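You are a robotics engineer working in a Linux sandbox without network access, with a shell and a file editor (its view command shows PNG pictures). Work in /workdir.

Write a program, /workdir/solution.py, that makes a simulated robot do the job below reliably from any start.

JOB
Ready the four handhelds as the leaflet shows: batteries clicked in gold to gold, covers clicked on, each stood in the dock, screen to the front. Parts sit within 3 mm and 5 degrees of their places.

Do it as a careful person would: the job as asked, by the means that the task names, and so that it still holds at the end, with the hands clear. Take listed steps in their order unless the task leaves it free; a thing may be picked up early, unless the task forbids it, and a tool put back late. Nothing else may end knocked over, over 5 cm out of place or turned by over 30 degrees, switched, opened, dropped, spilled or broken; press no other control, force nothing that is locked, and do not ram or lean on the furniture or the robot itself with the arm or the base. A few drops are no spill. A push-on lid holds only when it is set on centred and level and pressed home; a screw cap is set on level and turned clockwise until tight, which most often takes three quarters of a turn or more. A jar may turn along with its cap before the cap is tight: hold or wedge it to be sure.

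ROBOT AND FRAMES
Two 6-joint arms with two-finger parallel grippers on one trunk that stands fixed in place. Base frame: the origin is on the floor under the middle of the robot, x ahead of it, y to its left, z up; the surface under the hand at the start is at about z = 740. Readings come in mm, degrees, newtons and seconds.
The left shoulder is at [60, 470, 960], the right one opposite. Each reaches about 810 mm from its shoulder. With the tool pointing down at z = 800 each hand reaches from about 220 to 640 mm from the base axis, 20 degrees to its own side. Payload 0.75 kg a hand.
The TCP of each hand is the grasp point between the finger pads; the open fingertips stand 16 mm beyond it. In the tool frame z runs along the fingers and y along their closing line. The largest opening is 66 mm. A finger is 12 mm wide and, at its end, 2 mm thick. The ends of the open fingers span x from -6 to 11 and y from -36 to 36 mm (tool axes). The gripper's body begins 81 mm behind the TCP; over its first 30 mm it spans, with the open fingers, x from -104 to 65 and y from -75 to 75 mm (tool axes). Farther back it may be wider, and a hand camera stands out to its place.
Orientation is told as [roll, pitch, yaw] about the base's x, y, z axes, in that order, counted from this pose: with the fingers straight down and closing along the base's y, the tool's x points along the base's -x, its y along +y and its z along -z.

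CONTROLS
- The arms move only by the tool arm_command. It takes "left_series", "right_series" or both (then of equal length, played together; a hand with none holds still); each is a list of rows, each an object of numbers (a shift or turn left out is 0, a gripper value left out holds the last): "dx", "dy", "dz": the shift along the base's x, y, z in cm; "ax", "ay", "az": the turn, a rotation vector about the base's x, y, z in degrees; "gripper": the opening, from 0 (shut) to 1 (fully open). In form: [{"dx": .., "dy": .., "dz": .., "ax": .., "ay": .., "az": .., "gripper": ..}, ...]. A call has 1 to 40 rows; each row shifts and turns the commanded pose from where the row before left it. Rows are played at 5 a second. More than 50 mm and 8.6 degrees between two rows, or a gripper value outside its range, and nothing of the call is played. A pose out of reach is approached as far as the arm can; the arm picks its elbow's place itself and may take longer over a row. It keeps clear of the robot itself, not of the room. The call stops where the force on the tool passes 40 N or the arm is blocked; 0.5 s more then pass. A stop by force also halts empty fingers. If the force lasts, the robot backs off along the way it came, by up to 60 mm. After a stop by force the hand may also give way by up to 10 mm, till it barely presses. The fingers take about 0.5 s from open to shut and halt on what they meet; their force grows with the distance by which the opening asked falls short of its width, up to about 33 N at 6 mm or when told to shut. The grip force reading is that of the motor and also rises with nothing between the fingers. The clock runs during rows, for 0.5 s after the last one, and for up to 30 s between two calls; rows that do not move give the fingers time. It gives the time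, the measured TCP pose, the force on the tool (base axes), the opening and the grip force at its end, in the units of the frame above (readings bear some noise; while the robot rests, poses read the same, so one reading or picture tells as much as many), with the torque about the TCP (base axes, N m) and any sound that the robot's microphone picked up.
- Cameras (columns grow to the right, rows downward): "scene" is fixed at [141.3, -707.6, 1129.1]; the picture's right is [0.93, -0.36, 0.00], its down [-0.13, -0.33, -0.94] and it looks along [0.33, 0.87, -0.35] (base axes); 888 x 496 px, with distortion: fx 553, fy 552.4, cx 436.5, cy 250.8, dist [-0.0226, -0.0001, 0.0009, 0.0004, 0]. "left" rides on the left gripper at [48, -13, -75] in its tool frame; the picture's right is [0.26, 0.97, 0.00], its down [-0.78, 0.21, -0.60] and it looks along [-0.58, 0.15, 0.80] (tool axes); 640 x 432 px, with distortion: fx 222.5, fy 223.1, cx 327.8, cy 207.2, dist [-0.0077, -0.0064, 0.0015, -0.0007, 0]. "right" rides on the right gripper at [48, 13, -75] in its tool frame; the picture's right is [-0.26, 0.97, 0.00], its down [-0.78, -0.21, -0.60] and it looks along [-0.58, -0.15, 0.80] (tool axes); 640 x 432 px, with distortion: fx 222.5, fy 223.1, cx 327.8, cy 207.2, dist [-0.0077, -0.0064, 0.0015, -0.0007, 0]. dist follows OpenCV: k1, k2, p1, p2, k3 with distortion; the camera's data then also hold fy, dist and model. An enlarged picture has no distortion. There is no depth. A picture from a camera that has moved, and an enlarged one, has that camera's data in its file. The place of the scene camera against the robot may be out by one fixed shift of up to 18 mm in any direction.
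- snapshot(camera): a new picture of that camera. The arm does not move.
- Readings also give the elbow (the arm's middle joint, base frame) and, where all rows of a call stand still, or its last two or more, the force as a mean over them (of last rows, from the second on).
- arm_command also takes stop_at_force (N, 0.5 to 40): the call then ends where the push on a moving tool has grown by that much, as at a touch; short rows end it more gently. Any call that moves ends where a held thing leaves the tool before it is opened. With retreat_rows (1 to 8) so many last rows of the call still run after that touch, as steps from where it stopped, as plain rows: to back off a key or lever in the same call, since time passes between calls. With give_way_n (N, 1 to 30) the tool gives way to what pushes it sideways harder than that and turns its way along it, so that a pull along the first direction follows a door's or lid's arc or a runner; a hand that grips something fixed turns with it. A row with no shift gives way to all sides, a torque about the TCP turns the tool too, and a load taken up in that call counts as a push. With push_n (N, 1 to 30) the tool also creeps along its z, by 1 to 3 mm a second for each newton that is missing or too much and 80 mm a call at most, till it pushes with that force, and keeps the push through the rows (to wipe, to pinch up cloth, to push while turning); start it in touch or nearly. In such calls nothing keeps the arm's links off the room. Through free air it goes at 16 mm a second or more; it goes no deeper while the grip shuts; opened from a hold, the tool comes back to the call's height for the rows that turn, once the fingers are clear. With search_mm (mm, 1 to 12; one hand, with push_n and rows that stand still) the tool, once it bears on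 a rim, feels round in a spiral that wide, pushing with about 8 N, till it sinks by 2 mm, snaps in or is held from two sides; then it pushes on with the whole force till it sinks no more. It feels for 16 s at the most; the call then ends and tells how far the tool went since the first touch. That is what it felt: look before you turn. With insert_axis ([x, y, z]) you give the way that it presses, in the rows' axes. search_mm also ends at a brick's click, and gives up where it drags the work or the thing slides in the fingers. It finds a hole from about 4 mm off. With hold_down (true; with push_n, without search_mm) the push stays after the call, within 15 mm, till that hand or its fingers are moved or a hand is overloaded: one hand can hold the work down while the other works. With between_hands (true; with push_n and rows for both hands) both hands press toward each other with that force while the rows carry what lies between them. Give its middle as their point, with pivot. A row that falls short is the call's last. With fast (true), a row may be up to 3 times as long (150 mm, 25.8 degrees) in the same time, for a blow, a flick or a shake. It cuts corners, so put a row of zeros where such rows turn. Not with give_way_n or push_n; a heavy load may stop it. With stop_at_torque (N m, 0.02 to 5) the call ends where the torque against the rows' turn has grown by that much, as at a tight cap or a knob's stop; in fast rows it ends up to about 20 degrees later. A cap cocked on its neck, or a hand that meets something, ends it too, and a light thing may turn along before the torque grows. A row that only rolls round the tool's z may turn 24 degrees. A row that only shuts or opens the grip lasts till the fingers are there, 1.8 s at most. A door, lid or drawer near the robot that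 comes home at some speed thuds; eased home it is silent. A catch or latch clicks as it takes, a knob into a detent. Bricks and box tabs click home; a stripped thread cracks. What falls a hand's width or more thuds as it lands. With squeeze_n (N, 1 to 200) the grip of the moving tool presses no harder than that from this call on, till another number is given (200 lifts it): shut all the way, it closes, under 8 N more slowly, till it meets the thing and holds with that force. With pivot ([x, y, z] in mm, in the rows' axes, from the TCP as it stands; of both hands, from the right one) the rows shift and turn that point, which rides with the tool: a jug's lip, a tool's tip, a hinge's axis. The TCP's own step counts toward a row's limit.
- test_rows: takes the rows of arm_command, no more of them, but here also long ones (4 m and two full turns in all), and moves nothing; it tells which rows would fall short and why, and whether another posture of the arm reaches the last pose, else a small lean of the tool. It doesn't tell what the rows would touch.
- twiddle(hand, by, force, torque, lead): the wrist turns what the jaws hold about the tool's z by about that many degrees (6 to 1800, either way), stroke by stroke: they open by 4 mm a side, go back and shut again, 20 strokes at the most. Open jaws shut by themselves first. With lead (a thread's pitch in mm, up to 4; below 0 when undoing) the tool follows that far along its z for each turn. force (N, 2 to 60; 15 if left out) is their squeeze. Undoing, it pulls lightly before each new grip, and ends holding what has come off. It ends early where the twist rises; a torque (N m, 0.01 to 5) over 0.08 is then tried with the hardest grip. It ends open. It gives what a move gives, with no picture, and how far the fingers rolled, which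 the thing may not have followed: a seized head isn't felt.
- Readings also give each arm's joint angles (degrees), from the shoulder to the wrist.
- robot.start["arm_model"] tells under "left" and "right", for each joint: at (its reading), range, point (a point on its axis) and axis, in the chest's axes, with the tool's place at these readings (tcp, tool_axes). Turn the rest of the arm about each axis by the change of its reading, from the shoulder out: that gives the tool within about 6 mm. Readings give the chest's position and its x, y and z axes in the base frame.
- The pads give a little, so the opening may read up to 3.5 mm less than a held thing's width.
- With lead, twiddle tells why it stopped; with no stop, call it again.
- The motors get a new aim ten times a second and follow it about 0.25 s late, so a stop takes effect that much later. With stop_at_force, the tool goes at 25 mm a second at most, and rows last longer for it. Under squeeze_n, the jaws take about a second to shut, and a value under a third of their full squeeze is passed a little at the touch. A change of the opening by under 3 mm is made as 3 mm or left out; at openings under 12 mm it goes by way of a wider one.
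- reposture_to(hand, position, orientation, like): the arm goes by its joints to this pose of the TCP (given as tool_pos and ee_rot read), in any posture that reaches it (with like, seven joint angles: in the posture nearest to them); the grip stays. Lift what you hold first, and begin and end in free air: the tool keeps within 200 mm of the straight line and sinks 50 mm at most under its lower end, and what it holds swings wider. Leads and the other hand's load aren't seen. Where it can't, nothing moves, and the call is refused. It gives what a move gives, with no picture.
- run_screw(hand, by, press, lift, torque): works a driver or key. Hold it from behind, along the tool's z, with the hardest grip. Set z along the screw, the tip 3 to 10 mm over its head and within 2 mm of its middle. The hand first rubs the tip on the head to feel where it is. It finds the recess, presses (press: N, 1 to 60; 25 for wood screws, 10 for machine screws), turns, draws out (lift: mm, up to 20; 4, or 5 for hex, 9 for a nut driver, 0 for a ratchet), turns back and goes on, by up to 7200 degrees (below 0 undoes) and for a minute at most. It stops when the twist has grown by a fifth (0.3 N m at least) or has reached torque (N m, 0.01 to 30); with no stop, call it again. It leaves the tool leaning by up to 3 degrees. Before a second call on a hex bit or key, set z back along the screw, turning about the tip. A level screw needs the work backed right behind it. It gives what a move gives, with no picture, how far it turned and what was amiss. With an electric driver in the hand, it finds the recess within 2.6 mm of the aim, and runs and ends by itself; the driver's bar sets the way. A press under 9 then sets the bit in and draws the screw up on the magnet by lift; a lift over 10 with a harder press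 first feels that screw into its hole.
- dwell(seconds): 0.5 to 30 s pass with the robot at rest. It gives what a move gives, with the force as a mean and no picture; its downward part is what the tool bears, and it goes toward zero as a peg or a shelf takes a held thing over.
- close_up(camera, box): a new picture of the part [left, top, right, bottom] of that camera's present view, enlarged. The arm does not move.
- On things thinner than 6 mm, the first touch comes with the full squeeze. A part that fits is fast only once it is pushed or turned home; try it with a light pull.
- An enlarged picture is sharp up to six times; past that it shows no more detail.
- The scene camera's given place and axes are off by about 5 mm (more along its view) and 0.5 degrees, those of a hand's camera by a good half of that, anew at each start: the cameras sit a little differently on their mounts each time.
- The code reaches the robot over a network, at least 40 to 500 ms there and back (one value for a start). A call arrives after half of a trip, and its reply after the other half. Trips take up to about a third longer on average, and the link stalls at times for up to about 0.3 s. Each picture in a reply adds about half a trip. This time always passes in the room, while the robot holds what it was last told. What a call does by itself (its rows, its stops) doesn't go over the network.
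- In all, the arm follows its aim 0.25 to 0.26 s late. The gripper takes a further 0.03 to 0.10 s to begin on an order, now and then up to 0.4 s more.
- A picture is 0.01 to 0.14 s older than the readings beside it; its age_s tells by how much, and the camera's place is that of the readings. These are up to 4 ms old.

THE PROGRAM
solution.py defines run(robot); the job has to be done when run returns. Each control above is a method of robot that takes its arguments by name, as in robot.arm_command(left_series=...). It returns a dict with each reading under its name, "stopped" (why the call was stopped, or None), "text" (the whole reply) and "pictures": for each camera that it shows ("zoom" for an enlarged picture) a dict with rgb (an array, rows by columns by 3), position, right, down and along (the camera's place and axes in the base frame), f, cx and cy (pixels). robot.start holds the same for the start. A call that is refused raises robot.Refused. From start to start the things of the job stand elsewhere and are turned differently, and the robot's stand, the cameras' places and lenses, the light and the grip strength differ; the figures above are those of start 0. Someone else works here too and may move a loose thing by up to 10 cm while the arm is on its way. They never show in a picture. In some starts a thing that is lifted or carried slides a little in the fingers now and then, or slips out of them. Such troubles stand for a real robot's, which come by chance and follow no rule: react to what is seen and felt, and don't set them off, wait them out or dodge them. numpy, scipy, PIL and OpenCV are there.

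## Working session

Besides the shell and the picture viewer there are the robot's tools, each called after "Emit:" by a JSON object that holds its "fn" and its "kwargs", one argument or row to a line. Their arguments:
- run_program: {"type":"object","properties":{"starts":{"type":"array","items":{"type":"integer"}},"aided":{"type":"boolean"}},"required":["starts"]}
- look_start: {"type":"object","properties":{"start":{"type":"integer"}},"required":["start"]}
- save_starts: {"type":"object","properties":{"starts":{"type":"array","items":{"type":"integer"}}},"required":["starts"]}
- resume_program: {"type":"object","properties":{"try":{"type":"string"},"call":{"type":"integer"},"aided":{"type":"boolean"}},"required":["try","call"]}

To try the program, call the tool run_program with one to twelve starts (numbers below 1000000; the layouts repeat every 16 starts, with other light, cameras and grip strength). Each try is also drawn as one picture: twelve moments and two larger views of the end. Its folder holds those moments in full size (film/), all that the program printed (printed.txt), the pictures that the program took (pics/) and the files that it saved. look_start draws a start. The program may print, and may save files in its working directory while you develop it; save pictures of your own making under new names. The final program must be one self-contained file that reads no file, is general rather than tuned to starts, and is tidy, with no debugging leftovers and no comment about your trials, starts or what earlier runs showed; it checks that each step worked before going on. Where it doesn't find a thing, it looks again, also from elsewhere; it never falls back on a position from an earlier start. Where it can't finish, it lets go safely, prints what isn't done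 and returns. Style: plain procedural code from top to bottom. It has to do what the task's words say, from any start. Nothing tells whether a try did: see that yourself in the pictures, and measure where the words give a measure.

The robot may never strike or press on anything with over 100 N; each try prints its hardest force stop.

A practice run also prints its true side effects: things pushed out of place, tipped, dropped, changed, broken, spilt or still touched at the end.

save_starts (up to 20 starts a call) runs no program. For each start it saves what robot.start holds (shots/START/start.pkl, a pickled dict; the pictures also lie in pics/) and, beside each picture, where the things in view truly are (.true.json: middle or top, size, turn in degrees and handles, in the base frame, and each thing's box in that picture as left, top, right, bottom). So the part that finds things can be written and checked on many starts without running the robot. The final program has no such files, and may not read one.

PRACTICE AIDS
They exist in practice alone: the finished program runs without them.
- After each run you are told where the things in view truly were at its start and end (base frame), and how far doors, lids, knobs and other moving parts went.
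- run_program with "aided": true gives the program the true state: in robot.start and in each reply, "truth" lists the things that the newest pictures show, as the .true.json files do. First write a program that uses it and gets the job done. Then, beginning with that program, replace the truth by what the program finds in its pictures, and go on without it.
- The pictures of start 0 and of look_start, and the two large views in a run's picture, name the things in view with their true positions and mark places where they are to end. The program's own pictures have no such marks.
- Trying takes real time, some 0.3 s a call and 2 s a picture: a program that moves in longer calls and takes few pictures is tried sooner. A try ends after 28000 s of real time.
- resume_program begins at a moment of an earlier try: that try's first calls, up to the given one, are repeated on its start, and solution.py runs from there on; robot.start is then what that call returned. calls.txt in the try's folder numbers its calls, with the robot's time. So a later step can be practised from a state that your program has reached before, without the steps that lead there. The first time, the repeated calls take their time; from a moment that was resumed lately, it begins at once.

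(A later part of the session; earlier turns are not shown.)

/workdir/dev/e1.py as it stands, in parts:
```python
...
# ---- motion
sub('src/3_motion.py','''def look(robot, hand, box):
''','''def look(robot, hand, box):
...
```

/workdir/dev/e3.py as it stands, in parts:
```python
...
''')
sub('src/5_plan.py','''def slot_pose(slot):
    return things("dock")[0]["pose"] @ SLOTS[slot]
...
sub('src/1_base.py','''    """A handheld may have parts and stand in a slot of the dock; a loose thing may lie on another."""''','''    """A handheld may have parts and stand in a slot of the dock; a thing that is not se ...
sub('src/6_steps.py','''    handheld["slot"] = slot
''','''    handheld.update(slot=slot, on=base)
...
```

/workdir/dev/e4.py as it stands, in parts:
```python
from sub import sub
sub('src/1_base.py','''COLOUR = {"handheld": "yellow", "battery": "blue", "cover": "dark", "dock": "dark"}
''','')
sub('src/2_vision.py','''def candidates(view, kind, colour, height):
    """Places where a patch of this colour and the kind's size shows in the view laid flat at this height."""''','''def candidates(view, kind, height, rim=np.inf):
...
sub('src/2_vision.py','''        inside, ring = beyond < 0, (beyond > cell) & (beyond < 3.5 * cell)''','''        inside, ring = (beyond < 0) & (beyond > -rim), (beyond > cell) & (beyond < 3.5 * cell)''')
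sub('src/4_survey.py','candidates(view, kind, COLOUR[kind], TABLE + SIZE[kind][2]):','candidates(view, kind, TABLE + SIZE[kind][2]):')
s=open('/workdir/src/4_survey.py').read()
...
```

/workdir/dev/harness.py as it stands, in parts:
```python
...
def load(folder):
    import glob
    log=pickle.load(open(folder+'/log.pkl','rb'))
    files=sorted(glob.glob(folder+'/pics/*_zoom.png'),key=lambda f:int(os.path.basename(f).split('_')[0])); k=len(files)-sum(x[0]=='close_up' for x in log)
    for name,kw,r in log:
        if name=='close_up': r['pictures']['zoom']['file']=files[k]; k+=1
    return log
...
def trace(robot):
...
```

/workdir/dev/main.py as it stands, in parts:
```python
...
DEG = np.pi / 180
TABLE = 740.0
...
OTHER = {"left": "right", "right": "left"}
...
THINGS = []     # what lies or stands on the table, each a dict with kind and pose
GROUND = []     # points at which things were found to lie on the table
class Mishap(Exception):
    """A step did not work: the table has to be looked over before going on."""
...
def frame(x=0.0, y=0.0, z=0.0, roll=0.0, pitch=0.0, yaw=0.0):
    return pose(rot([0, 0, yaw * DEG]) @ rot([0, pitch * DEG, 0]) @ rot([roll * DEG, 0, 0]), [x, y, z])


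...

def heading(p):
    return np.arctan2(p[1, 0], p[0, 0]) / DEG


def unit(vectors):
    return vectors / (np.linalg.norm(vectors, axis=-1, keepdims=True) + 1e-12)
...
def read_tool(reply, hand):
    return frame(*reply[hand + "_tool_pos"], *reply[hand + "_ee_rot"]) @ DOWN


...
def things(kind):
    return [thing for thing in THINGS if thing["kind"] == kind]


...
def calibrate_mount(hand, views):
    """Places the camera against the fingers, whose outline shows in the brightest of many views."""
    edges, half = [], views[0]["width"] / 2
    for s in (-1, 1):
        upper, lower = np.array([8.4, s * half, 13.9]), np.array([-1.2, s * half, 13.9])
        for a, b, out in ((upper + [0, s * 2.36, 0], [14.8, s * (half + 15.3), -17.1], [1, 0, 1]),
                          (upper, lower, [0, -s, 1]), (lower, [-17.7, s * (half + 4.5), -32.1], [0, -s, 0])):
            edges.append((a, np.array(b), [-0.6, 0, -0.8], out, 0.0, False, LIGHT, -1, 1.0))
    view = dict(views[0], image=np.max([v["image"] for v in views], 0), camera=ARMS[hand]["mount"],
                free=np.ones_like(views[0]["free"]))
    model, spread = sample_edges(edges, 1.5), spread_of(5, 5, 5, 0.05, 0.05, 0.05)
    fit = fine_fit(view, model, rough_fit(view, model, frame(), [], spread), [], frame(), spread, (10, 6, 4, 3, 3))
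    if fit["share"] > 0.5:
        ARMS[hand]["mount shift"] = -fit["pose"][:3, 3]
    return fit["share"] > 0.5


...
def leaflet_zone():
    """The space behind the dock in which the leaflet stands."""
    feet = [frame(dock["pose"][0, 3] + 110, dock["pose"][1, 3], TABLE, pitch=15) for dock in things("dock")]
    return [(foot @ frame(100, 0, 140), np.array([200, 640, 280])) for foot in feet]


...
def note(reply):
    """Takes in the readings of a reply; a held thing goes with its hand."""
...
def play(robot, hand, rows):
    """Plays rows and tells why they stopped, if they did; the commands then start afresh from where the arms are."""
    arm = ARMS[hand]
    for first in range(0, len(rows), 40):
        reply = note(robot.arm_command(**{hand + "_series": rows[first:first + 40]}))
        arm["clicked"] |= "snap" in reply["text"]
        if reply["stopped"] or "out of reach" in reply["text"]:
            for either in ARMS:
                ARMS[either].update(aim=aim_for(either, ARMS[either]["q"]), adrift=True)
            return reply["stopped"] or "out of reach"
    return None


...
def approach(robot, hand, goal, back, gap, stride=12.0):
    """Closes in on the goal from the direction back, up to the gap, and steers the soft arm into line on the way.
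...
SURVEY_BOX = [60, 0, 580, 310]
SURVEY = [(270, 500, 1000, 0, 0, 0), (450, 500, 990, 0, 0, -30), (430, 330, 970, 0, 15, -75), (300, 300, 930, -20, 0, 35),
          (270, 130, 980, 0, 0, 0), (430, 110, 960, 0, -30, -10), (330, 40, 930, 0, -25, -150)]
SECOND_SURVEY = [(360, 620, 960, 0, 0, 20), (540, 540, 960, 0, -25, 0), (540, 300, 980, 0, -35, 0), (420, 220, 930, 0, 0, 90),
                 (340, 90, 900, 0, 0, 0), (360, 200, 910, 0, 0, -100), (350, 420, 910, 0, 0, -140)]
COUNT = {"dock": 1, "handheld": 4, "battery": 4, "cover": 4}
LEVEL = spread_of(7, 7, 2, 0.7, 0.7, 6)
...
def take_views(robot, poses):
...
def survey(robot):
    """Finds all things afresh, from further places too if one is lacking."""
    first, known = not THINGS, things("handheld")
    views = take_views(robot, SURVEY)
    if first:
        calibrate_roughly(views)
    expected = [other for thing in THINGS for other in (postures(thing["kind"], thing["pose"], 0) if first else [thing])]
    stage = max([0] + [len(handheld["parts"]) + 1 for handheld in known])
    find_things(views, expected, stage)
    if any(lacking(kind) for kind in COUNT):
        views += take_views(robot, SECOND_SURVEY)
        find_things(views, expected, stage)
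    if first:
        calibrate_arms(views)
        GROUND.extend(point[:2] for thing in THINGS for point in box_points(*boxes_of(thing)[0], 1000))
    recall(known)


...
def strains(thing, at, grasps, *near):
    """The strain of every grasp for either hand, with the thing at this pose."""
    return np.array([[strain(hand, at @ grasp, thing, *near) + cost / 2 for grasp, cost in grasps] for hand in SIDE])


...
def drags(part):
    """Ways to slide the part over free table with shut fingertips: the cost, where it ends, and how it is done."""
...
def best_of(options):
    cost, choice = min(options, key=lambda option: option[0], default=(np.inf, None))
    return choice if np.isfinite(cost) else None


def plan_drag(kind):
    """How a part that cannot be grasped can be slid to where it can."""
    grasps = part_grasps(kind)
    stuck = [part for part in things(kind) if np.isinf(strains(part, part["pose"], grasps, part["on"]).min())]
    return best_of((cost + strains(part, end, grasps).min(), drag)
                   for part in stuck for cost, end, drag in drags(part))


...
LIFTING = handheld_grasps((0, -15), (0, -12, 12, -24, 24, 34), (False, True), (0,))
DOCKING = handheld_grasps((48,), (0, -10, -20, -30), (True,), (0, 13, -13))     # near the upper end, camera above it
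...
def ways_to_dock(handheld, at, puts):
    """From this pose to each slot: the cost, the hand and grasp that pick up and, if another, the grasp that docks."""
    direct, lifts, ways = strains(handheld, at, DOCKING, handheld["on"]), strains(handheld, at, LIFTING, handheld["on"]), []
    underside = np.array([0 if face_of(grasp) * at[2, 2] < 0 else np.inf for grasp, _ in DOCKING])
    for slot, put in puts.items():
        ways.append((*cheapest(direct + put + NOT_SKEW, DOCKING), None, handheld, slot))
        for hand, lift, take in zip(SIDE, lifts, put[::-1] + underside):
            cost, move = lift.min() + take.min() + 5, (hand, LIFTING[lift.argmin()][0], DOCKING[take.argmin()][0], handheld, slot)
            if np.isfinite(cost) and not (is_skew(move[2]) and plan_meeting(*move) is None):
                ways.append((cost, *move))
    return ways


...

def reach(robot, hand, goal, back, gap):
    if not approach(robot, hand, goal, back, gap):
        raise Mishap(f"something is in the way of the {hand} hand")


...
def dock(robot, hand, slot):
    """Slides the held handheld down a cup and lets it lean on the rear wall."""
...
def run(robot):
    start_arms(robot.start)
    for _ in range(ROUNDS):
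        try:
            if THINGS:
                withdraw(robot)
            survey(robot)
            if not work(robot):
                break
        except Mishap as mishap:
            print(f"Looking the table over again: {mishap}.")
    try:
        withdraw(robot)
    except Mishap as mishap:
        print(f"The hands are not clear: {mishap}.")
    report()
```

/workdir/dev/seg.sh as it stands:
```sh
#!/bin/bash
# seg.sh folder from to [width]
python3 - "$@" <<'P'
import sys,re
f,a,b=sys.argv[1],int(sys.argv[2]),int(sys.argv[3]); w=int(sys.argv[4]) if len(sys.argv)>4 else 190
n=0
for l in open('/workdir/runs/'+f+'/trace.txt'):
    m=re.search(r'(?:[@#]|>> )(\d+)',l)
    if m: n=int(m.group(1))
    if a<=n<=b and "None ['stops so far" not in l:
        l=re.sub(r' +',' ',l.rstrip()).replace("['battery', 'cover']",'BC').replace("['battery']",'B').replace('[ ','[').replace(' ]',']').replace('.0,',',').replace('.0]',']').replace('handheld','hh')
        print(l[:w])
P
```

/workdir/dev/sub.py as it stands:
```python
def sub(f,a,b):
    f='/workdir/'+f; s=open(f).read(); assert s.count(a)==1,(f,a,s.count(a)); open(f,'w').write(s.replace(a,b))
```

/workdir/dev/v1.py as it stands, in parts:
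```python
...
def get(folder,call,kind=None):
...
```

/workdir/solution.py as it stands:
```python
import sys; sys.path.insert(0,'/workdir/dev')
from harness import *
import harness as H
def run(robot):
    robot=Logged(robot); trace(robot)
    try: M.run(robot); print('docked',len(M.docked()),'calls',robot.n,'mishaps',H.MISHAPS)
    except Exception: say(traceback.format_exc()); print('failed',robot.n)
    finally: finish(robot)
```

```bash
cd /workdir && python3 - <<'P'
import pickle
log=pickle.load(open('runs/037_start18/log.pkl','rb'))
for n in range(744,752):
    name,kw,r=log[n]
    print(n,name,{k:(v if len(str(v))<100 else len(v)) for k,v in kw.items()},r.get('time'),r.get('left_grip_width'),r.get('right_grip_width'),r.get('left_finger_force'),r.get('right_finger_force'),r.get('right_force'),r.get('stopped'))
P
for f in runs/037_*; do python3 - $f <<'P'
import pickle,sys
log=pickle.load(open(sys.argv[1]+'/log.pkl','rb'))
out=[]
for n,(name,kw,r) in enumerate(log):
    for h in('left','right'):
        s=kw.get(h+'_series')
        if s and s[0].get('gripper')==0: out.append('%.1f'%r[h+'_grip_width'])
print(sys.argv[1],' '.join(out))
P
done
```

```text
744 arm_command {'right_series': 1} 918.7 55.8 65.8 30.7 0.0 [-3.4, -9.7, 2.1] None
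745 arm_command {'right_series': 1} 919.5 55.8 65.8 31.3 0.1 [-3.4, -8.4, 3.6] None
746 arm_command {'right_series': 1} 920.4 55.8 66.0 30.3 0.7 [-0.2, -7.8, 1.8] None
747 arm_command {'right_series': [{'gripper': 0.0}, {}]} 922.3 55.8 0.0 31.0 23.3 [-2.0, -6.0, 1.5] None
748 arm_command {'right_series': [{'gripper': 1.0}, {}]} 924.1 55.8 66.0 30.9 0.0 [-0.5, 0.1, 0.1] None
749 arm_command {'right_series': 4} 925.6 55.8 66.0 30.9 0.0 [4.7, 3.4, -4.5] None
750 arm_command {'right_series': 18} 929.8 55.8 66.0 30.7 0.0 [5.1, 0.3, 0.6] None
751 arm_command {'left_series': [{'gripper': 0.0}, {}]} 930.9 55.8 66.0 30.5 0.0 [4.5, 0.4, 0.5] None
runs/037_start16 35.1 0.0 35.1 35.1 34.8 0.0 35.1 44.3 44.3 44.3 44.3 44.3 44.3 44.3 55.6 55.6 55.6 55.4 55.6
runs/037_start18 35.0 35.0 35.0 35.0 35.0 44.5 44.5 44.5 44.5 44.5 44.5 55.5 55.5 55.8 55.5 55.8 0.0 55.8 55.8 55.5 55.8 55.8 55.5
runs/037_start20 34.9 34.9 34.9 34.9 34.9 44.2 44.2 44.2 44.2 44.2 44.2 55.4 55.4 55.4 55.4 55.6 55.4 55.6 55.6 55.6
runs/037_start21 35.0 35.0 35.0 35.0 35.0 44.5 44.5 44.5 44.5 44.5 44.5 55.5 55.9 55.5 55.9 55.9 55.9 55.5 55.9
runs/037_start28 35.0 35.0 35.0 35.0 44.5 44.5 44.5 44.2 44.5 0.0 44.5 44.5 55.5 58.0 55.8 55.8 55.8 55.8 55.5 55.8 55.8 55.5
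runs/037_start29 35.1 35.1 35.1 35.1 35.1 35.1 35.1 44.5 44.5 44.5 44.5 44.5 55.4 58.1 55.8 55.8 55.4 55.4 55.8 55.4
```

```bash
cd /workdir && dev/seg.sh 037_start18 756 830 230; cat dev/v1.py; python3 - <<'P'
import pickle,sys
sys.path.insert(0,'dev')
log=pickle.load(open('runs/037_start18/log.pkl','rb'))
for n in range(729,760):
    name,kw,r=log[n]
    tr=[(x['name'],x['centre'],x['yaw'],x['tilt']) for x in (r.get('truth') or []) if x['name']=='handheld' and x['centre'][2]>860]
    print(n,name,r.get('time'),r.get('left_tool_pos'),r.get('left_force'),r.get('right_tool_pos'),r.get('right_force'),tr)
P
```

```text
 approach @758 2 True [-0.6 2.3 0.6 0.5 0.1 0.5] F [-1. 1.7 3.6]
 press @762 6 [0.4 2.1 -5.4] F [1.2 1. 9.3] False
survey @765 t=950
found in 16s [0, 0, 0, 0]
 dock [] None False [554.3 71.2 749.] [0. 0. -105.2] true [557, 74, 771] yaw -105.0 tilt 0
 hh BC 1 False [584.5 111.1 835.7] [104.6 -0. 74.4] true [583, 113, 838] yaw 75.0 tilt 105
 hh BC 2 False [559.8 24.1 835.8] [104.9 -0.3 76.] true [560, 28, 838] yaw 75.0 tilt 105
 hh BC None False [307.9 234.8 750.] [0. 0. -81.5] true [310, 234, 750] yaw -81.0 tilt 0
 hh BC None False [293.3 119.1 750.] [0. 0. -96.7] true [297, 120, 750] yaw -96.0 tilt 0
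move_hh @810 t=1013 left [0. 3. 11.] [-180. 0. -90.] [0. 47. -12.3] [-0. -10. 90.] hh[307.9 234.8 750.]
pick @810 t=1013 left hh[307.9 234.8 750.] [0. 3. 11.] [-180. 0. -90.]
 see #815 hh BC 274/1.00 moved [0.7 -1.4 0.3] [-0.1 0.1 -0.] at [306.6 233.9 750.3] [-0.1 0.1 -81.6] true [310, 234, 750] yaw -81.0 tilt 0
 approach @820 22 True [2. -0.2 0.4 -0.3 -0.1 0.3] F [1.6 -1.2 2.2]
 see #822 hh BC 243/1.00 moved [0. -0.1 -0.3] [-0. -0.1 -0.1] at [306.5 233.8 750.] [-0.2 0. -81.6] true [310, 234, 750] yaw -81.0 tilt 0
 approach @826 0 True [0.2 0.4 0.7 0.1 0.1 0.1] F [0. -0.7 2.9]
 see #830 hh BC 214/0.96 moved [-0.8 -0.2 -0.2] [0.2 0.1 0.] at [303.8 237.9 781.2] [-0.4 0.7 -81.5] true [307, 238, 781] yaw -81.0 tilt 1
hand_over @830 t=1051 left [0. 47. -12.3] [-0. -10. 90.]
"""v1.py folder call[:kind] ... : overlays of fits"""
from harness import *
def get(folder,call,kind=None):
    log=load(folder); F=pickle.load(open(folder+'/fits.pkl','rb'))
    pics=[x[2]['pictures']['zoom'] for x in log if x[0]=='close_up']
    out=[]
    for f in F:
        if f['view']['call']==call and (kind is None or f['snap'][2]['kind']==kind):
            A,T,thing=copy.deepcopy(f['snap']); M.ARMS.clear(); M.ARMS.update(A); M.THINGS[:]=T
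            p=with_rgb(pics[f['view']['n']]); v=M.make_view(f['view']['hand'],p); out.append((f,v,thing,p))
    return out
if __name__=='__main__':
    folder='/workdir/runs/'+sys.argv[1]; ims=[]
    for a in sys.argv[2:]:
        fs=get(folder,int(a)); img=np.ascontiguousarray(fs[0][3]['rgb'][...,::-1]); 
        img=np.clip((img/255.)**0.7*255,0,255).astype(np.uint8)
        for f,v,thing,p in fs:
            others=[b for o in M.THINGS if M.distance(o['pose'],thing['pose'])>8 for b in M.boxes_of(o)]
            draw(v,thing,thing['pose'],img,(0,0,255),others); draw(v,thing,f['pose'],img,(0,255,0),others)
        cv2.putText(img,a,(5,20),0,.7,(255,255,255),2); ims.append(cv2.resize(img,(720,int(720*img.shape[0]/img.shape[1]))))
    h=max(i.shape[0] for i in ims); ims=[np.pad(i,((0,h-i.shape[0]),(0,0),(0,0))) for i in ims]
    if len(ims)%2 and len(ims)>1: ims.append(ims[0]*0)
    cv2.imwrite('/workdir/dev/v.png',np.vstack([np.hstack(ims[i:i+2]) for i in range(0,len(ims),2)]))
729 close_up None None None None None []
730 arm_command 903.4 [331.2, 10.5, 923.5] [0.4, -0.9, 0.7] [304.8, -473.9, 998.9] [0.5, -0.4, -0.3] [('handheld', [336.0, 1.0, 919.0], -180.0, 74)]
731 arm_command 904.4 [331.3, 10.4, 923.1] [-1.0, 0.4, 0.5] [304.8, -473.9, 998.9] [0.6, 0.2, 0.0] [('handheld', [336.0, 1.0, 918.0], -180.0, 75)]
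732 arm_command 908.9 [331.1, 10.6, 922.1] [0.2, 0.1, -0.4] [338.0, -88.1, 954.6] [1.5, -0.8, 1.5] [('handheld', [335.0, 1.0, 917.0], -180.0, 74)]
733 dwell 910.1 [331.0, 10.7, 921.9] [0.0, -0.7, 0.0] [338.5, -88.5, 954.1] [1.1, -0.3, 2.2] [('handheld', [335.0, 1.0, 917.0], -180.0, 74)]
734 close_up None None None None None [('handheld', [335.0, 1.0, 917.0], -180.0, 74)]
735 arm_command 911.3 [331.0, 10.8, 921.7] [-0.4, -0.2, -0.4] [330.5, -76.6, 945.0] [-3.7, -3.5, 3.6] [('handheld', [335.0, 1.0, 917.0], -180.0, 74)]
736 arm_command 912.1 [331.0, 11.1, 921.4] [-0.1, 0.1, -0.4] [330.9, -68.0, 946.5] [-3.9, -2.1, 2.2] [('handheld', [335.0, 1.0, 917.0], -180.0, 74)]
737 arm_command 912.9 [331.0, 11.1, 921.3] [0.3, 0.5, 0.2] [332.0, -62.7, 948.1] [-4.5, -3.6, 3.3] [('handheld', [335.0, 1.0, 917.0], -180.0, 74)]
738 dwell 914.1 [330.9, 11.2, 921.1] [-1.0, -0.6, -1.0] [332.1, -62.3, 948.2] [-2.7, -3.4, 3.2] [('handheld', [335.0, 1.0, 916.0], -180.0, 74)]
739 close_up None None None None None [('handheld', [335.0, 1.0, 916.0], -180.0, 74)]
740 arm_command 915.3 [330.9, 11.2, 920.9] [-0.5, 0.0, 0.0] [330.2, -48.2, 949.5] [-3.9, -4.2, 2.4] [('handheld', [335.0, 1.0, 916.0], -180.0, 74)]
741 arm_command 916.1 [333.0, 12.1, 920.8] [0.4, 2.5, -0.9] [333.7, -39.7, 949.4] [-4.5, -6.3, 3.1] [('handheld', [337.0, 3.0, 916.0], -179.0, 75)]
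742 arm_command 917.0 [337.8, 15.3, 920.9] [1.3, 4.1, -1.4] [338.7, -36.1, 949.4] [-4.1, -9.6, 2.8] [('handheld', [342.0, 6.0, 916.0], -179.0, 75)]
743 arm_command 917.8 [338.5, 15.9, 920.6] [1.7, 3.4, -0.4] [339.4, -32.5, 950.7] [-4.2, -8.8, 2.4] [('handheld', [343.0, 6.0, 916.0], -179.0, 78)]
744 arm_command 918.7 [338.7, 16.1, 920.2] [-0.1, 4.2, -1.7] [339.8, -30.8, 950.8] [-3.4, -9.7, 2.1] [('handheld', [343.0, 6.0, 916.0], -178.0, 79)]
745 arm_command 919.5 [338.6, 16.1, 920.1] [0.1, 4.4, -1.4] [339.7, -29.5, 951.0] [-3.4, -8.4, 3.6] [('handheld', [343.0, 6.0, 915.0], -178.0, 81)]
746 arm_command 920.4 [337.8, 15.7, 919.8] [0.5, 4.2, -0.9] [338.6, -27.8, 951.4] [-0.2, -7.8, 1.8] [('handheld', [342.0, 6.0, 915.0], -178.0, 83)]
747 arm_command 922.3 [332.6, 13.0, 919.2] [-1.1, 3.2, -0.5] [332.8, -24.5, 950.4] [-2.0, -6.0, 1.5] [('handheld', [337.0, 4.0, 915.0], -179.0, 91)]
748 arm_command 924.1 [332.9, 13.0, 919.2] [0.6, 1.0, 0.3] [332.3, -24.6, 950.6] [-0.5, 0.1, 0.1] [('handheld', [337.0, 4.0, 915.0], -179.0, 92)]
749 arm_command 925.6 [332.1, 12.5, 919.2] [-0.7, 1.3, -0.6] [332.0, -65.6, 941.4] [4.7, 3.4, -4.5] [('handheld', [337.0, 3.0, 915.0], -179.0, 92)]
750 arm_command 929.8 [331.8, 12.3, 919.0] [-0.5, 1.2, -0.9] [306.5, -471.5, 999.2] [5.1, 0.3, 0.6] [('handheld', [336.0, 3.0, 915.0], -179.0, 92)]
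751 arm_command 930.9 [331.8, 12.3, 918.9] [0.4, 0.6, -1.0] [305.3, -472.7, 998.8] [4.5, 0.4, 0.5] [('handheld', [336.0, 3.0, 915.0], -179.0, 92)]
752 arm_command 937.8 [312.6, 228.5, 817.5] [0.3, -0.7, -0.7] [304.8, -473.0, 998.6] [3.6, 0.5, 0.3] []
753 arm_command 938.6 [312.5, 229.7, 804.6] [0.2, -0.8, 0.4] [304.8, -473.0, 998.6] [3.1, -0.1, 0.9] []
754 arm_command 939.5 [313.4, 229.3, 792.6] [1.1, -1.5, 0.4] [304.8, -473.0, 998.6] [3.4, 0.6, -0.4] []
755 arm_command 940.3 [312.2, 229.5, 783.2] [0.8, -0.4, 2.3] [304.9, -473.0, 998.9] [2.3, 0.8, 0.0] []
756 arm_command 941.2 [312.7, 229.1, 776.6] [0.6, -0.5, 3.0] [304.9, -473.1, 998.9] [2.8, 0.9, -0.9] []
757 arm_command 942.0 [311.6, 230.3, 772.1] [0.0, 0.0, 3.2] [304.8, -473.1, 998.9] [3.0, 0.7, -0.3] []
758 arm_command 942.8 [311.7, 231.5, 769.6] [-1.0, 1.7, 3.6] [304.8, -473.1, 998.9] [3.4, 0.6, 0.1] []
759 arm_command 943.7 [312.0, 231.5, 767.3] [-0.1, 1.1, 2.2] [304.8, -473.1, 998.9] [2.5, -0.2, 0.1] []
```

```bash
cd /workdir && cat > dev/entry.py <<'P'
import sys,re,glob,pickle
from harness import *
for f in sorted(glob.glob('/workdir/runs/'+sys.argv[1])):
    log=pickle.load(open(f+'/log.pkl','rb')); step=None; out=[]
    for l in open(f+'/trace.txt'):
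        m=re.match(r'(\w+) @(\d+) t=\d+ (\w+)?',l)
        if m: step=m.group(1); hand=m.group(3)
        m=re.match(r'\s+see #(\d+) (\w+)',l)
        if m: s=int(m.group(1)); kind=m.group(2)
        m=re.match(r'\s+approach @(\d+) 0 \w+ \[([^\]]*)\]',l)
        if m and step in('pick','hand_over'):
            n=int(m.group(1)); err=np.array(m.group(2).split(),float)[:3]
            h=hand if step=='pick' else M.OTHER[hand]
            T=M.read_tool(log[n][2],h); goal=T[:3,3]-err; back=M.UP if step=='pick' else -T[:3,2]
            P=[M.read_tool(log[k][2],h) for k in range(s-1,n+1) if h+'_tool_pos' in log[k][2]]
            H=[(p[:3,3]-goal)@back for p in P]; Y=[(p[:3,3]-goal)@T[:3,1] for p in P]
            y=np.interp(14,H[::-1],Y[::-1])
            out.append('%s%s:%.1f'%('HO' if step!='pick' else '',kind[0],y))
    print(f[-8:],' '.join(out))
P
cd dev && python3 entry.py '03[4-7]_*'
```

```text
Traceback (most recent call last):
  File "/workdir/dev/entry.py", line 14, in <module>
    T=M.read_tool(log[n][2],h); goal=T[:3,3]-err; back=M.UP if step=='pick' else -T[:3,2]
  File "/workdir/dev/main.py", line 177, in read_tool
    return frame(*reply[hand + "_tool_pos"], *reply[hand + "_ee_rot"]) @ DOWN
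                  ~~~~~^^^^^^^^^^^^^^^^^^^^
KeyError: 'right_tool_pos'
```

```bash
cd /workdir/dev && sed -i 's/^        if m and step in(.pick.,.hand_over.):/        if m and step in("pick","hand_over") and len(log)>int(m.group(1)) and "left_tool_pos" in log[int(m.group(1))][2] and log[1][0] and "resume" not in f:/' entry.py && python3 entry.py '037_*'; python3 entry.py '03[0-6]_*' 2>&1 | cut -c1-260
```

```text
_start16 b:0.0 b:-0.0 b:-1.7 b:1.6 b:0.4 c:0.5 c:0.1 c:-1.0 c:-0.2 c:-1.9 c:1.7 c:-0.2 h:0.2 h:-1.2 h:-0.4 h:2.3 h:0.4
_start18 b:0.8 b:0.4 b:0.3 b:0.1 b:-0.4 c:-0.9 c:0.3 c:0.1 c:0.7 c:-0.3 c:1.6 h:0.7 HOh:0.3 h:3.2 HOh:0.9 h:0.1 HOh:-2.9 h:-0.2 HOh:-3.5 h:-0.2 h:1.3 HOh:0.8
_start20 b:0.2 b:-1.0 b:-0.6 b:-0.7 b:1.2 c:-0.7 c:-0.2 c:0.6 c:1.4 c:-0.9 c:2.2 h:-1.3 HOh:-3.4 h:1.2 HOh:-0.2 h:-1.4 HOh:0.1 h:-2.8 h:0.4 HOh:-0.4
_start21 b:-0.2 b:-0.8 b:0.2 b:1.0 b:-0.2 c:0.6 c:-0.0 c:0.1 c:-1.5 c:0.6 c:-1.8 h:0.0 HOh:-1.7 h:-1.5 HOh:2.1 h:-0.3 HOh:-2.3 h:-3.6 HOh:1.4
_start28 b:1.6 b:1.3 b:-1.9 b:-1.9 c:-1.1 c:1.4 c:2.2 c:2.4 c:0.5 c:-0.4 c:-0.2 h:-2.3 HOh:-0.2 h:1.7 HOh:1.2 h:-2.5 h:-0.8 HOh:1.0 h:-1.3 h:0.9 HOh:1.0
_start29 b:0.7 b:-1.4 b:-1.3 b:-0.4 b:-0.0 b:-0.6 b:1.5 c:-0.3 c:0.3 c:0.0 c:-0.2 c:0.2 h:1.3 HOh:-0.1 h:-0.3 HOh:-1.8 h:0.7 HOh:2.0 h:0.4 HOh:-2.4
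0_start1 
1_start1 
2_start0 b:1.4 b:-1.0 b:1.4 b:2.5 c:-1.3 c:-0.9 c:-0.1 c:0.5 c:-1.3 c:0.6 c:0.3 h:-0.9 h:-2.2 h:-1.4 h:-0.4 h:-0.8 h:-1.7 h:-2.5 h:0.8 h:-0.3 h:-0.7
_start10 b:-0.0 b:0.6 b:-0.3 b:2.0 b:0.9 b:0.4 c:-1.8 c:0.5 c:0.7 c:-0.5 h:1.3 HOh:-0.8 h:-0.6 HOh:0.6 h:-0.5 h:0.4 HOh:-1.6 h:1.1 h:0.2 HOh:-0.0
_start12 b:0.8 b:0.8 b:-1.2 b:-0.7 c:-0.9 c:0.2 c:2.3 c:1.9 c:-0.6 c:1.6 c:0.8 h:0.6 HOh:0.8 h:-1.1 h:-0.7 h:1.1
_start13 b:-0.3 b:0.2 b:-0.8 b:1.1 b:-0.2 b:2.4 c:0.8 c:-0.5 c:1.4 c:0.3 c:0.8 h:-0.2 HOh:-1.4 h:-0.1 h:0.9 HOh:0.6 h:-1.1 HOh:-0.5
2_start8 b:-2.7 b:0.6 b:0.9 b:0.2 b:-1.5 c:0.5 c:-0.7 c:2.2 c:-0.6 c:1.5 c:-1.2 h:-0.5 HOh:-3.2 h:2.1 HOh:3.2 h:1.1 HOh:2.4 h:-0.5 HOh:-2.5
2_start9 b:-0.5 b:-0.4 b:1.1 b:1.4 b:0.3 b:1.4 c:-1.2 c:-0.5 c:-1.7 c:2.0 c:-0.4 h:-0.8 HOh:0.2 h:0.6 HOh:-0.7 h:-1.0 HOh:0.0 h:0.4 HOh:1.5
_start12 
_start12 h:0.0 HOh:6.0 h:-3.6 HOh:0.9 h:1.0 h:37.5 h:-417.4 h:-1.2 HOh:-4.2 h:0.8 h:1.3 h:3.3 h:-3.0 h:0.4
_start12 
_start12 
```

```bash
cd /workdir && cp -r src dev/src_037 && python3 - <<'P'
import sys; sys.path.insert(0,'dev')
from sub import sub
sub('src/6_steps.py','''    if not approach(robot, hand, goal, back, gap):
        raise Mishap(f"something is in the way''','''    if not approach(robot, hand, goal, back, gap, stride=5):
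        raise Mishap(f"something is in the way''')
sub('src/4_survey.py','''    first, known = not THINGS, things("handheld")
    views = take_views(robot, SURVEY)
''','''    first, known = not GROUND, things("handheld") if GROUND else []
    views = take_views(robot, SURVEY)
''')
sub('src/6_steps.py','''        except Mishap as mishap:
            print(f"Looking''','''        except (Mishap, robot.Refused) as mishap:
            print(f"Looking''')
sub('src/6_steps.py','''    except Mishap as mishap:
        print(f"The hands''','''    except (Mishap, robot.Refused) as mishap:
        print(f"The hands''')
P
python3 dev/build.py && python3 - <<'P'
import ast,re,collections
src=open('/workdir/dev/main.py').read(); t=ast.parse(src)
names=collections.Counter(n.id for n in ast.walk(t) if isinstance(n,ast.Name) and isinstance(n.ctx,ast.Load))
top=[]
for n in t.body:
    if isinstance(n,(ast.FunctionDef,ast.ClassDef)): top.append(n.name)
    if isinstance(n,ast.Assign): top+= [x.id for tg in n.targets for x in ast.walk(tg) if isinstance(x,ast.Name)]
    if isinstance(n,(ast.Import,ast.ImportFrom)): top+=[a.asname or a.name for a in n.names]
print('unused top',[n for n in top if not names[n]]); print('dups',[n for n,c in collections.Counter(top).items() if c>1])
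for f in ast.walk(t):
    if isinstance(f,ast.FunctionDef):
        st={n.id for n in ast.walk(f) if isinstance(n,ast.Name) and isinstance(n.ctx,ast.Store)}|{a.arg for a in f.args.args}
        ld={n.id for n in ast.walk(f) if isinstance(n,ast.Name) and isinstance(n.ctx,ast.Load)}
        if st-ld-{'_'}: print(f.name,'unused',st-ld-{'_'})
        if st&set(top): print(f.name,'shadows',st&set(top))
print('long',[(i+1,len(l)) for i,l in enumerate(src.split('\n')) if len(l)>125])
P
```

```text
1627 lines
unused top ['heading', 'run']
dups []
rough_fit shadows {'reach'}
find_edges shadows {'reach'}
fine_fit shadows {'reach'}
calibrate_mount shadows {'lower'}
leaflet_zone shadows {'dock'}
plan_drag shadows {'drag'}
long [(869, 126), (1130, 126), (1269, 130)]
```

```bash
cd /workdir && grep -n "heading" dev/*.py | grep -v main.py | head; sed -n '869p;1130p;1269p' dev/main.py; python3 - <<'P'
import sys,re; sys.path.insert(0,'dev')
from sub import sub
sub('src/1_base.py','''def heading(p):
    return np.arctan2(p[1, 0], p[0, 0]) / DEG


''','')
s=open('src/6_steps.py').read()
s=s.replace('def reach(robot','def close_in(robot').replace('        reach(robot,','        close_in(robot,'); open('src/6_steps.py','w').write(s)
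sub('src/2_vision.py','''        upper, lower = np.array([8.4, s * half, 13.9]), np.array([-1.2, s * half, 13.9])
        for a, b, out in ((upper + [0, s * 2.36, 0], [14.8, s * (half + 15.3), -17.1], [1, 0, 1]),
                          (upper, lower, [0, -s, 1]), (lower, [-17.7, s * (half + 4.5), -32.1], [0, -s, 0])):''',
'''        near, far = np.array([8.4, s * half, 13.9]), np.array([-1.2, s * half, 13.9])
        for a, b, out in ((near + [0, s * 2.36, 0], [14.8, s * (half + 15.3), -17.1], [1, 0, 1]),
                          (near, far, [0, -s, 1]), (far, [-17.7, s * (half + 4.5), -32.1], [0, -s, 0])):''')
sub('src/3_motion.py','''    feet = [frame(dock["pose"][0, 3] + 110, dock["pose"][1, 3], TABLE, pitch=15) for dock in things("dock")]''',
'''    feet = [frame(base["pose"][0, 3] + 110, base["pose"][1, 3], TABLE, pitch=15) for base in things("dock")]''')
sub('src/5_plan.py','''    return best_of((cost + strains(part, end, grasps).min(), drag)
                   for part in stuck for cost, end, drag in drags(part))''','''    return best_of((cost + strains(part, end, grasps).min(), way) for part in stuck for cost, end, way in drags(part))''')
sub('src/3_motion.py','''        reply = note(robot.arm_command(**{hand + "_series": rows[first:first + 40]}))
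''','''        try:
            reply = note(robot.arm_command(**{hand + "_series": rows[first:first + 40]}))
        except robot.Refused as refusal:
            reply = {"stopped": f"refused: {refusal}", "text": ""}
''')
sub('src/4_survey.py','''SURVEY = [(270, 500, 1000, 0, 0, 0), (450, 500, 990, 0, 0, -30), (430, 330, 970, 0, 15, -75), (300, 300, 930, -20, 0, 35),
          (270, 130, 980, 0, 0, 0), (430, 110, 960, 0, -30, -10), (330, 40, 930, 0, -25, -150)]
SECOND_SURVEY = [(360, 620, 960, 0, 0, 20), (540, 540, 960, 0, -25, 0), (540, 300, 980, 0, -35, 0), (420, 220, 930, 0, 0, 90),
                 (340, 90, 900, 0, 0, 0), (360, 200, 910, 0, 0, -100), (350, 420, 910, 0, 0, -140)]
''','''
# Where the left hand looks from, as x, y, z, roll, pitch and yaw; the right one mirrors it.
SURVEY = [(270, 500, 1000, 0, 0, 0), (450, 500, 990, 0, 0, -30), (430, 330, 970, 0, 15, -75),
          (300, 300, 930, -20, 0, 35), (270, 130, 980, 0, 0, 0), (430, 110, 960, 0, -30, -10),
          (330, 40, 930, 0, -25, -150)]
SECOND_SURVEY = [(360, 620, 960, 0, 0, 20), (540, 540, 960, 0, -25, 0), (540, 300, 980, 0, -35, 0),
                 (420, 220, 930, 0, 0, 90), (340, 90, 900, 0, 0, 0), (360, 200, 910, 0, 0, -100),
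                 (350, 420, 910, 0, 0, -140)]

''')
sub('src/5_plan.py','''            cost, move = lift.min() + take.min() + 5, (hand, LIFTING[lift.argmin()][0], DOCKING[take.argmin()][0], handheld, slot)
''','''            cost = lift.min() + take.min() + 5
            move = hand, LIFTING[lift.argmin()][0], DOCKING[take.argmin()][0], handheld, slot
''')
P
python3 dev/build.py; awk 'length>122{print FILENAME":"FNR": "length}' src/*.py; grep -n "reach(" src/*.py; grep -n "M\.reach\|M\.heading" dev/*.py
```

```text
dev/main_032.py:79:def heading(p):
dev/p3.py:5:    print(s,'dock',d['pose'][:2,3],'%.0f'%M.heading(d['pose']),'HH',*['%s/%.0f'%(h['pose'][:2,3].round(),M.heading(h['pose'])) for h in M.things('handheld')])
dev/p3.py:7:        print('    ',kind,*['%s/%.0f:%.0f'%(p['pose'][:2,3].round(),M.heading(p['pose']),M.strains(p,p['pose'],M.part_grasps(kind)).min()) for p in M.things(kind)])
dev/p5.py:8:    print(s,D[:2,3].round(),round(M.heading(D)),np.round(row))
dev/s4.py:10:        near=[(round(M.distance(x,T)),round((M.heading(x)-M.heading(T)+90)%180-90)) for x in c if M.distance(x,T)<60]
SECOND_SURVEY = [(360, 620, 960, 0, 0, 20), (540, 540, 960, 0, -25, 0), (540, 300, 980, 0, -35, 0), (420, 220, 930, 0, 0, 90),
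    puts = [[(strains(parts[0], handheld["pose"] @ seat, grasps, handheld, *resting), handheld, seat) for seat in seats(kind)]
            cost, move = lift.min() + take.min() + 5, (hand, LIFTING[lift.argmin()][0], DOCKING[take.argmin()][0], handheld, slot)
1631 lines
src/4_survey.py:42: 125
src/4_survey.py:109: 123
src/4_survey.py:120: 123
src/5_plan.py:29: 124
src/5_plan.py:71: 126
src/5_plan.py:116: 123
src/5_plan.py:191: 123
src/5_plan.py:204: 124
src/6_steps.py:107: 123
dev/p3.py:5:    print(s,'dock',d['pose'][:2,3],'%.0f'%M.heading(d['pose']),'HH',*['%s/%.0f'%(h['pose'][:2,3].round(),M.heading(h['pose'])) for h in M.things('handheld')])
dev/p3.py:7:        print('    ',kind,*['%s/%.0f:%.0f'%(p['pose'][:2,3].round(),M.heading(p['pose']),M.strains(p,p['pose'],M.part_grasps(kind)).min()) for p in M.things(kind)])
dev/p5.py:8:    print(s,D[:2,3].round(),round(M.heading(D)),np.round(row))
dev/s4.py:10:        near=[(round(M.distance(x,T)),round((M.heading(x)-M.heading(T)+90)%180-90)) for x in c if M.distance(x,T)<60]
```

```bash
cd /workdir && cp dev/main.py solution.py && python3 -c "import solution"
```

```text
(no output)
```

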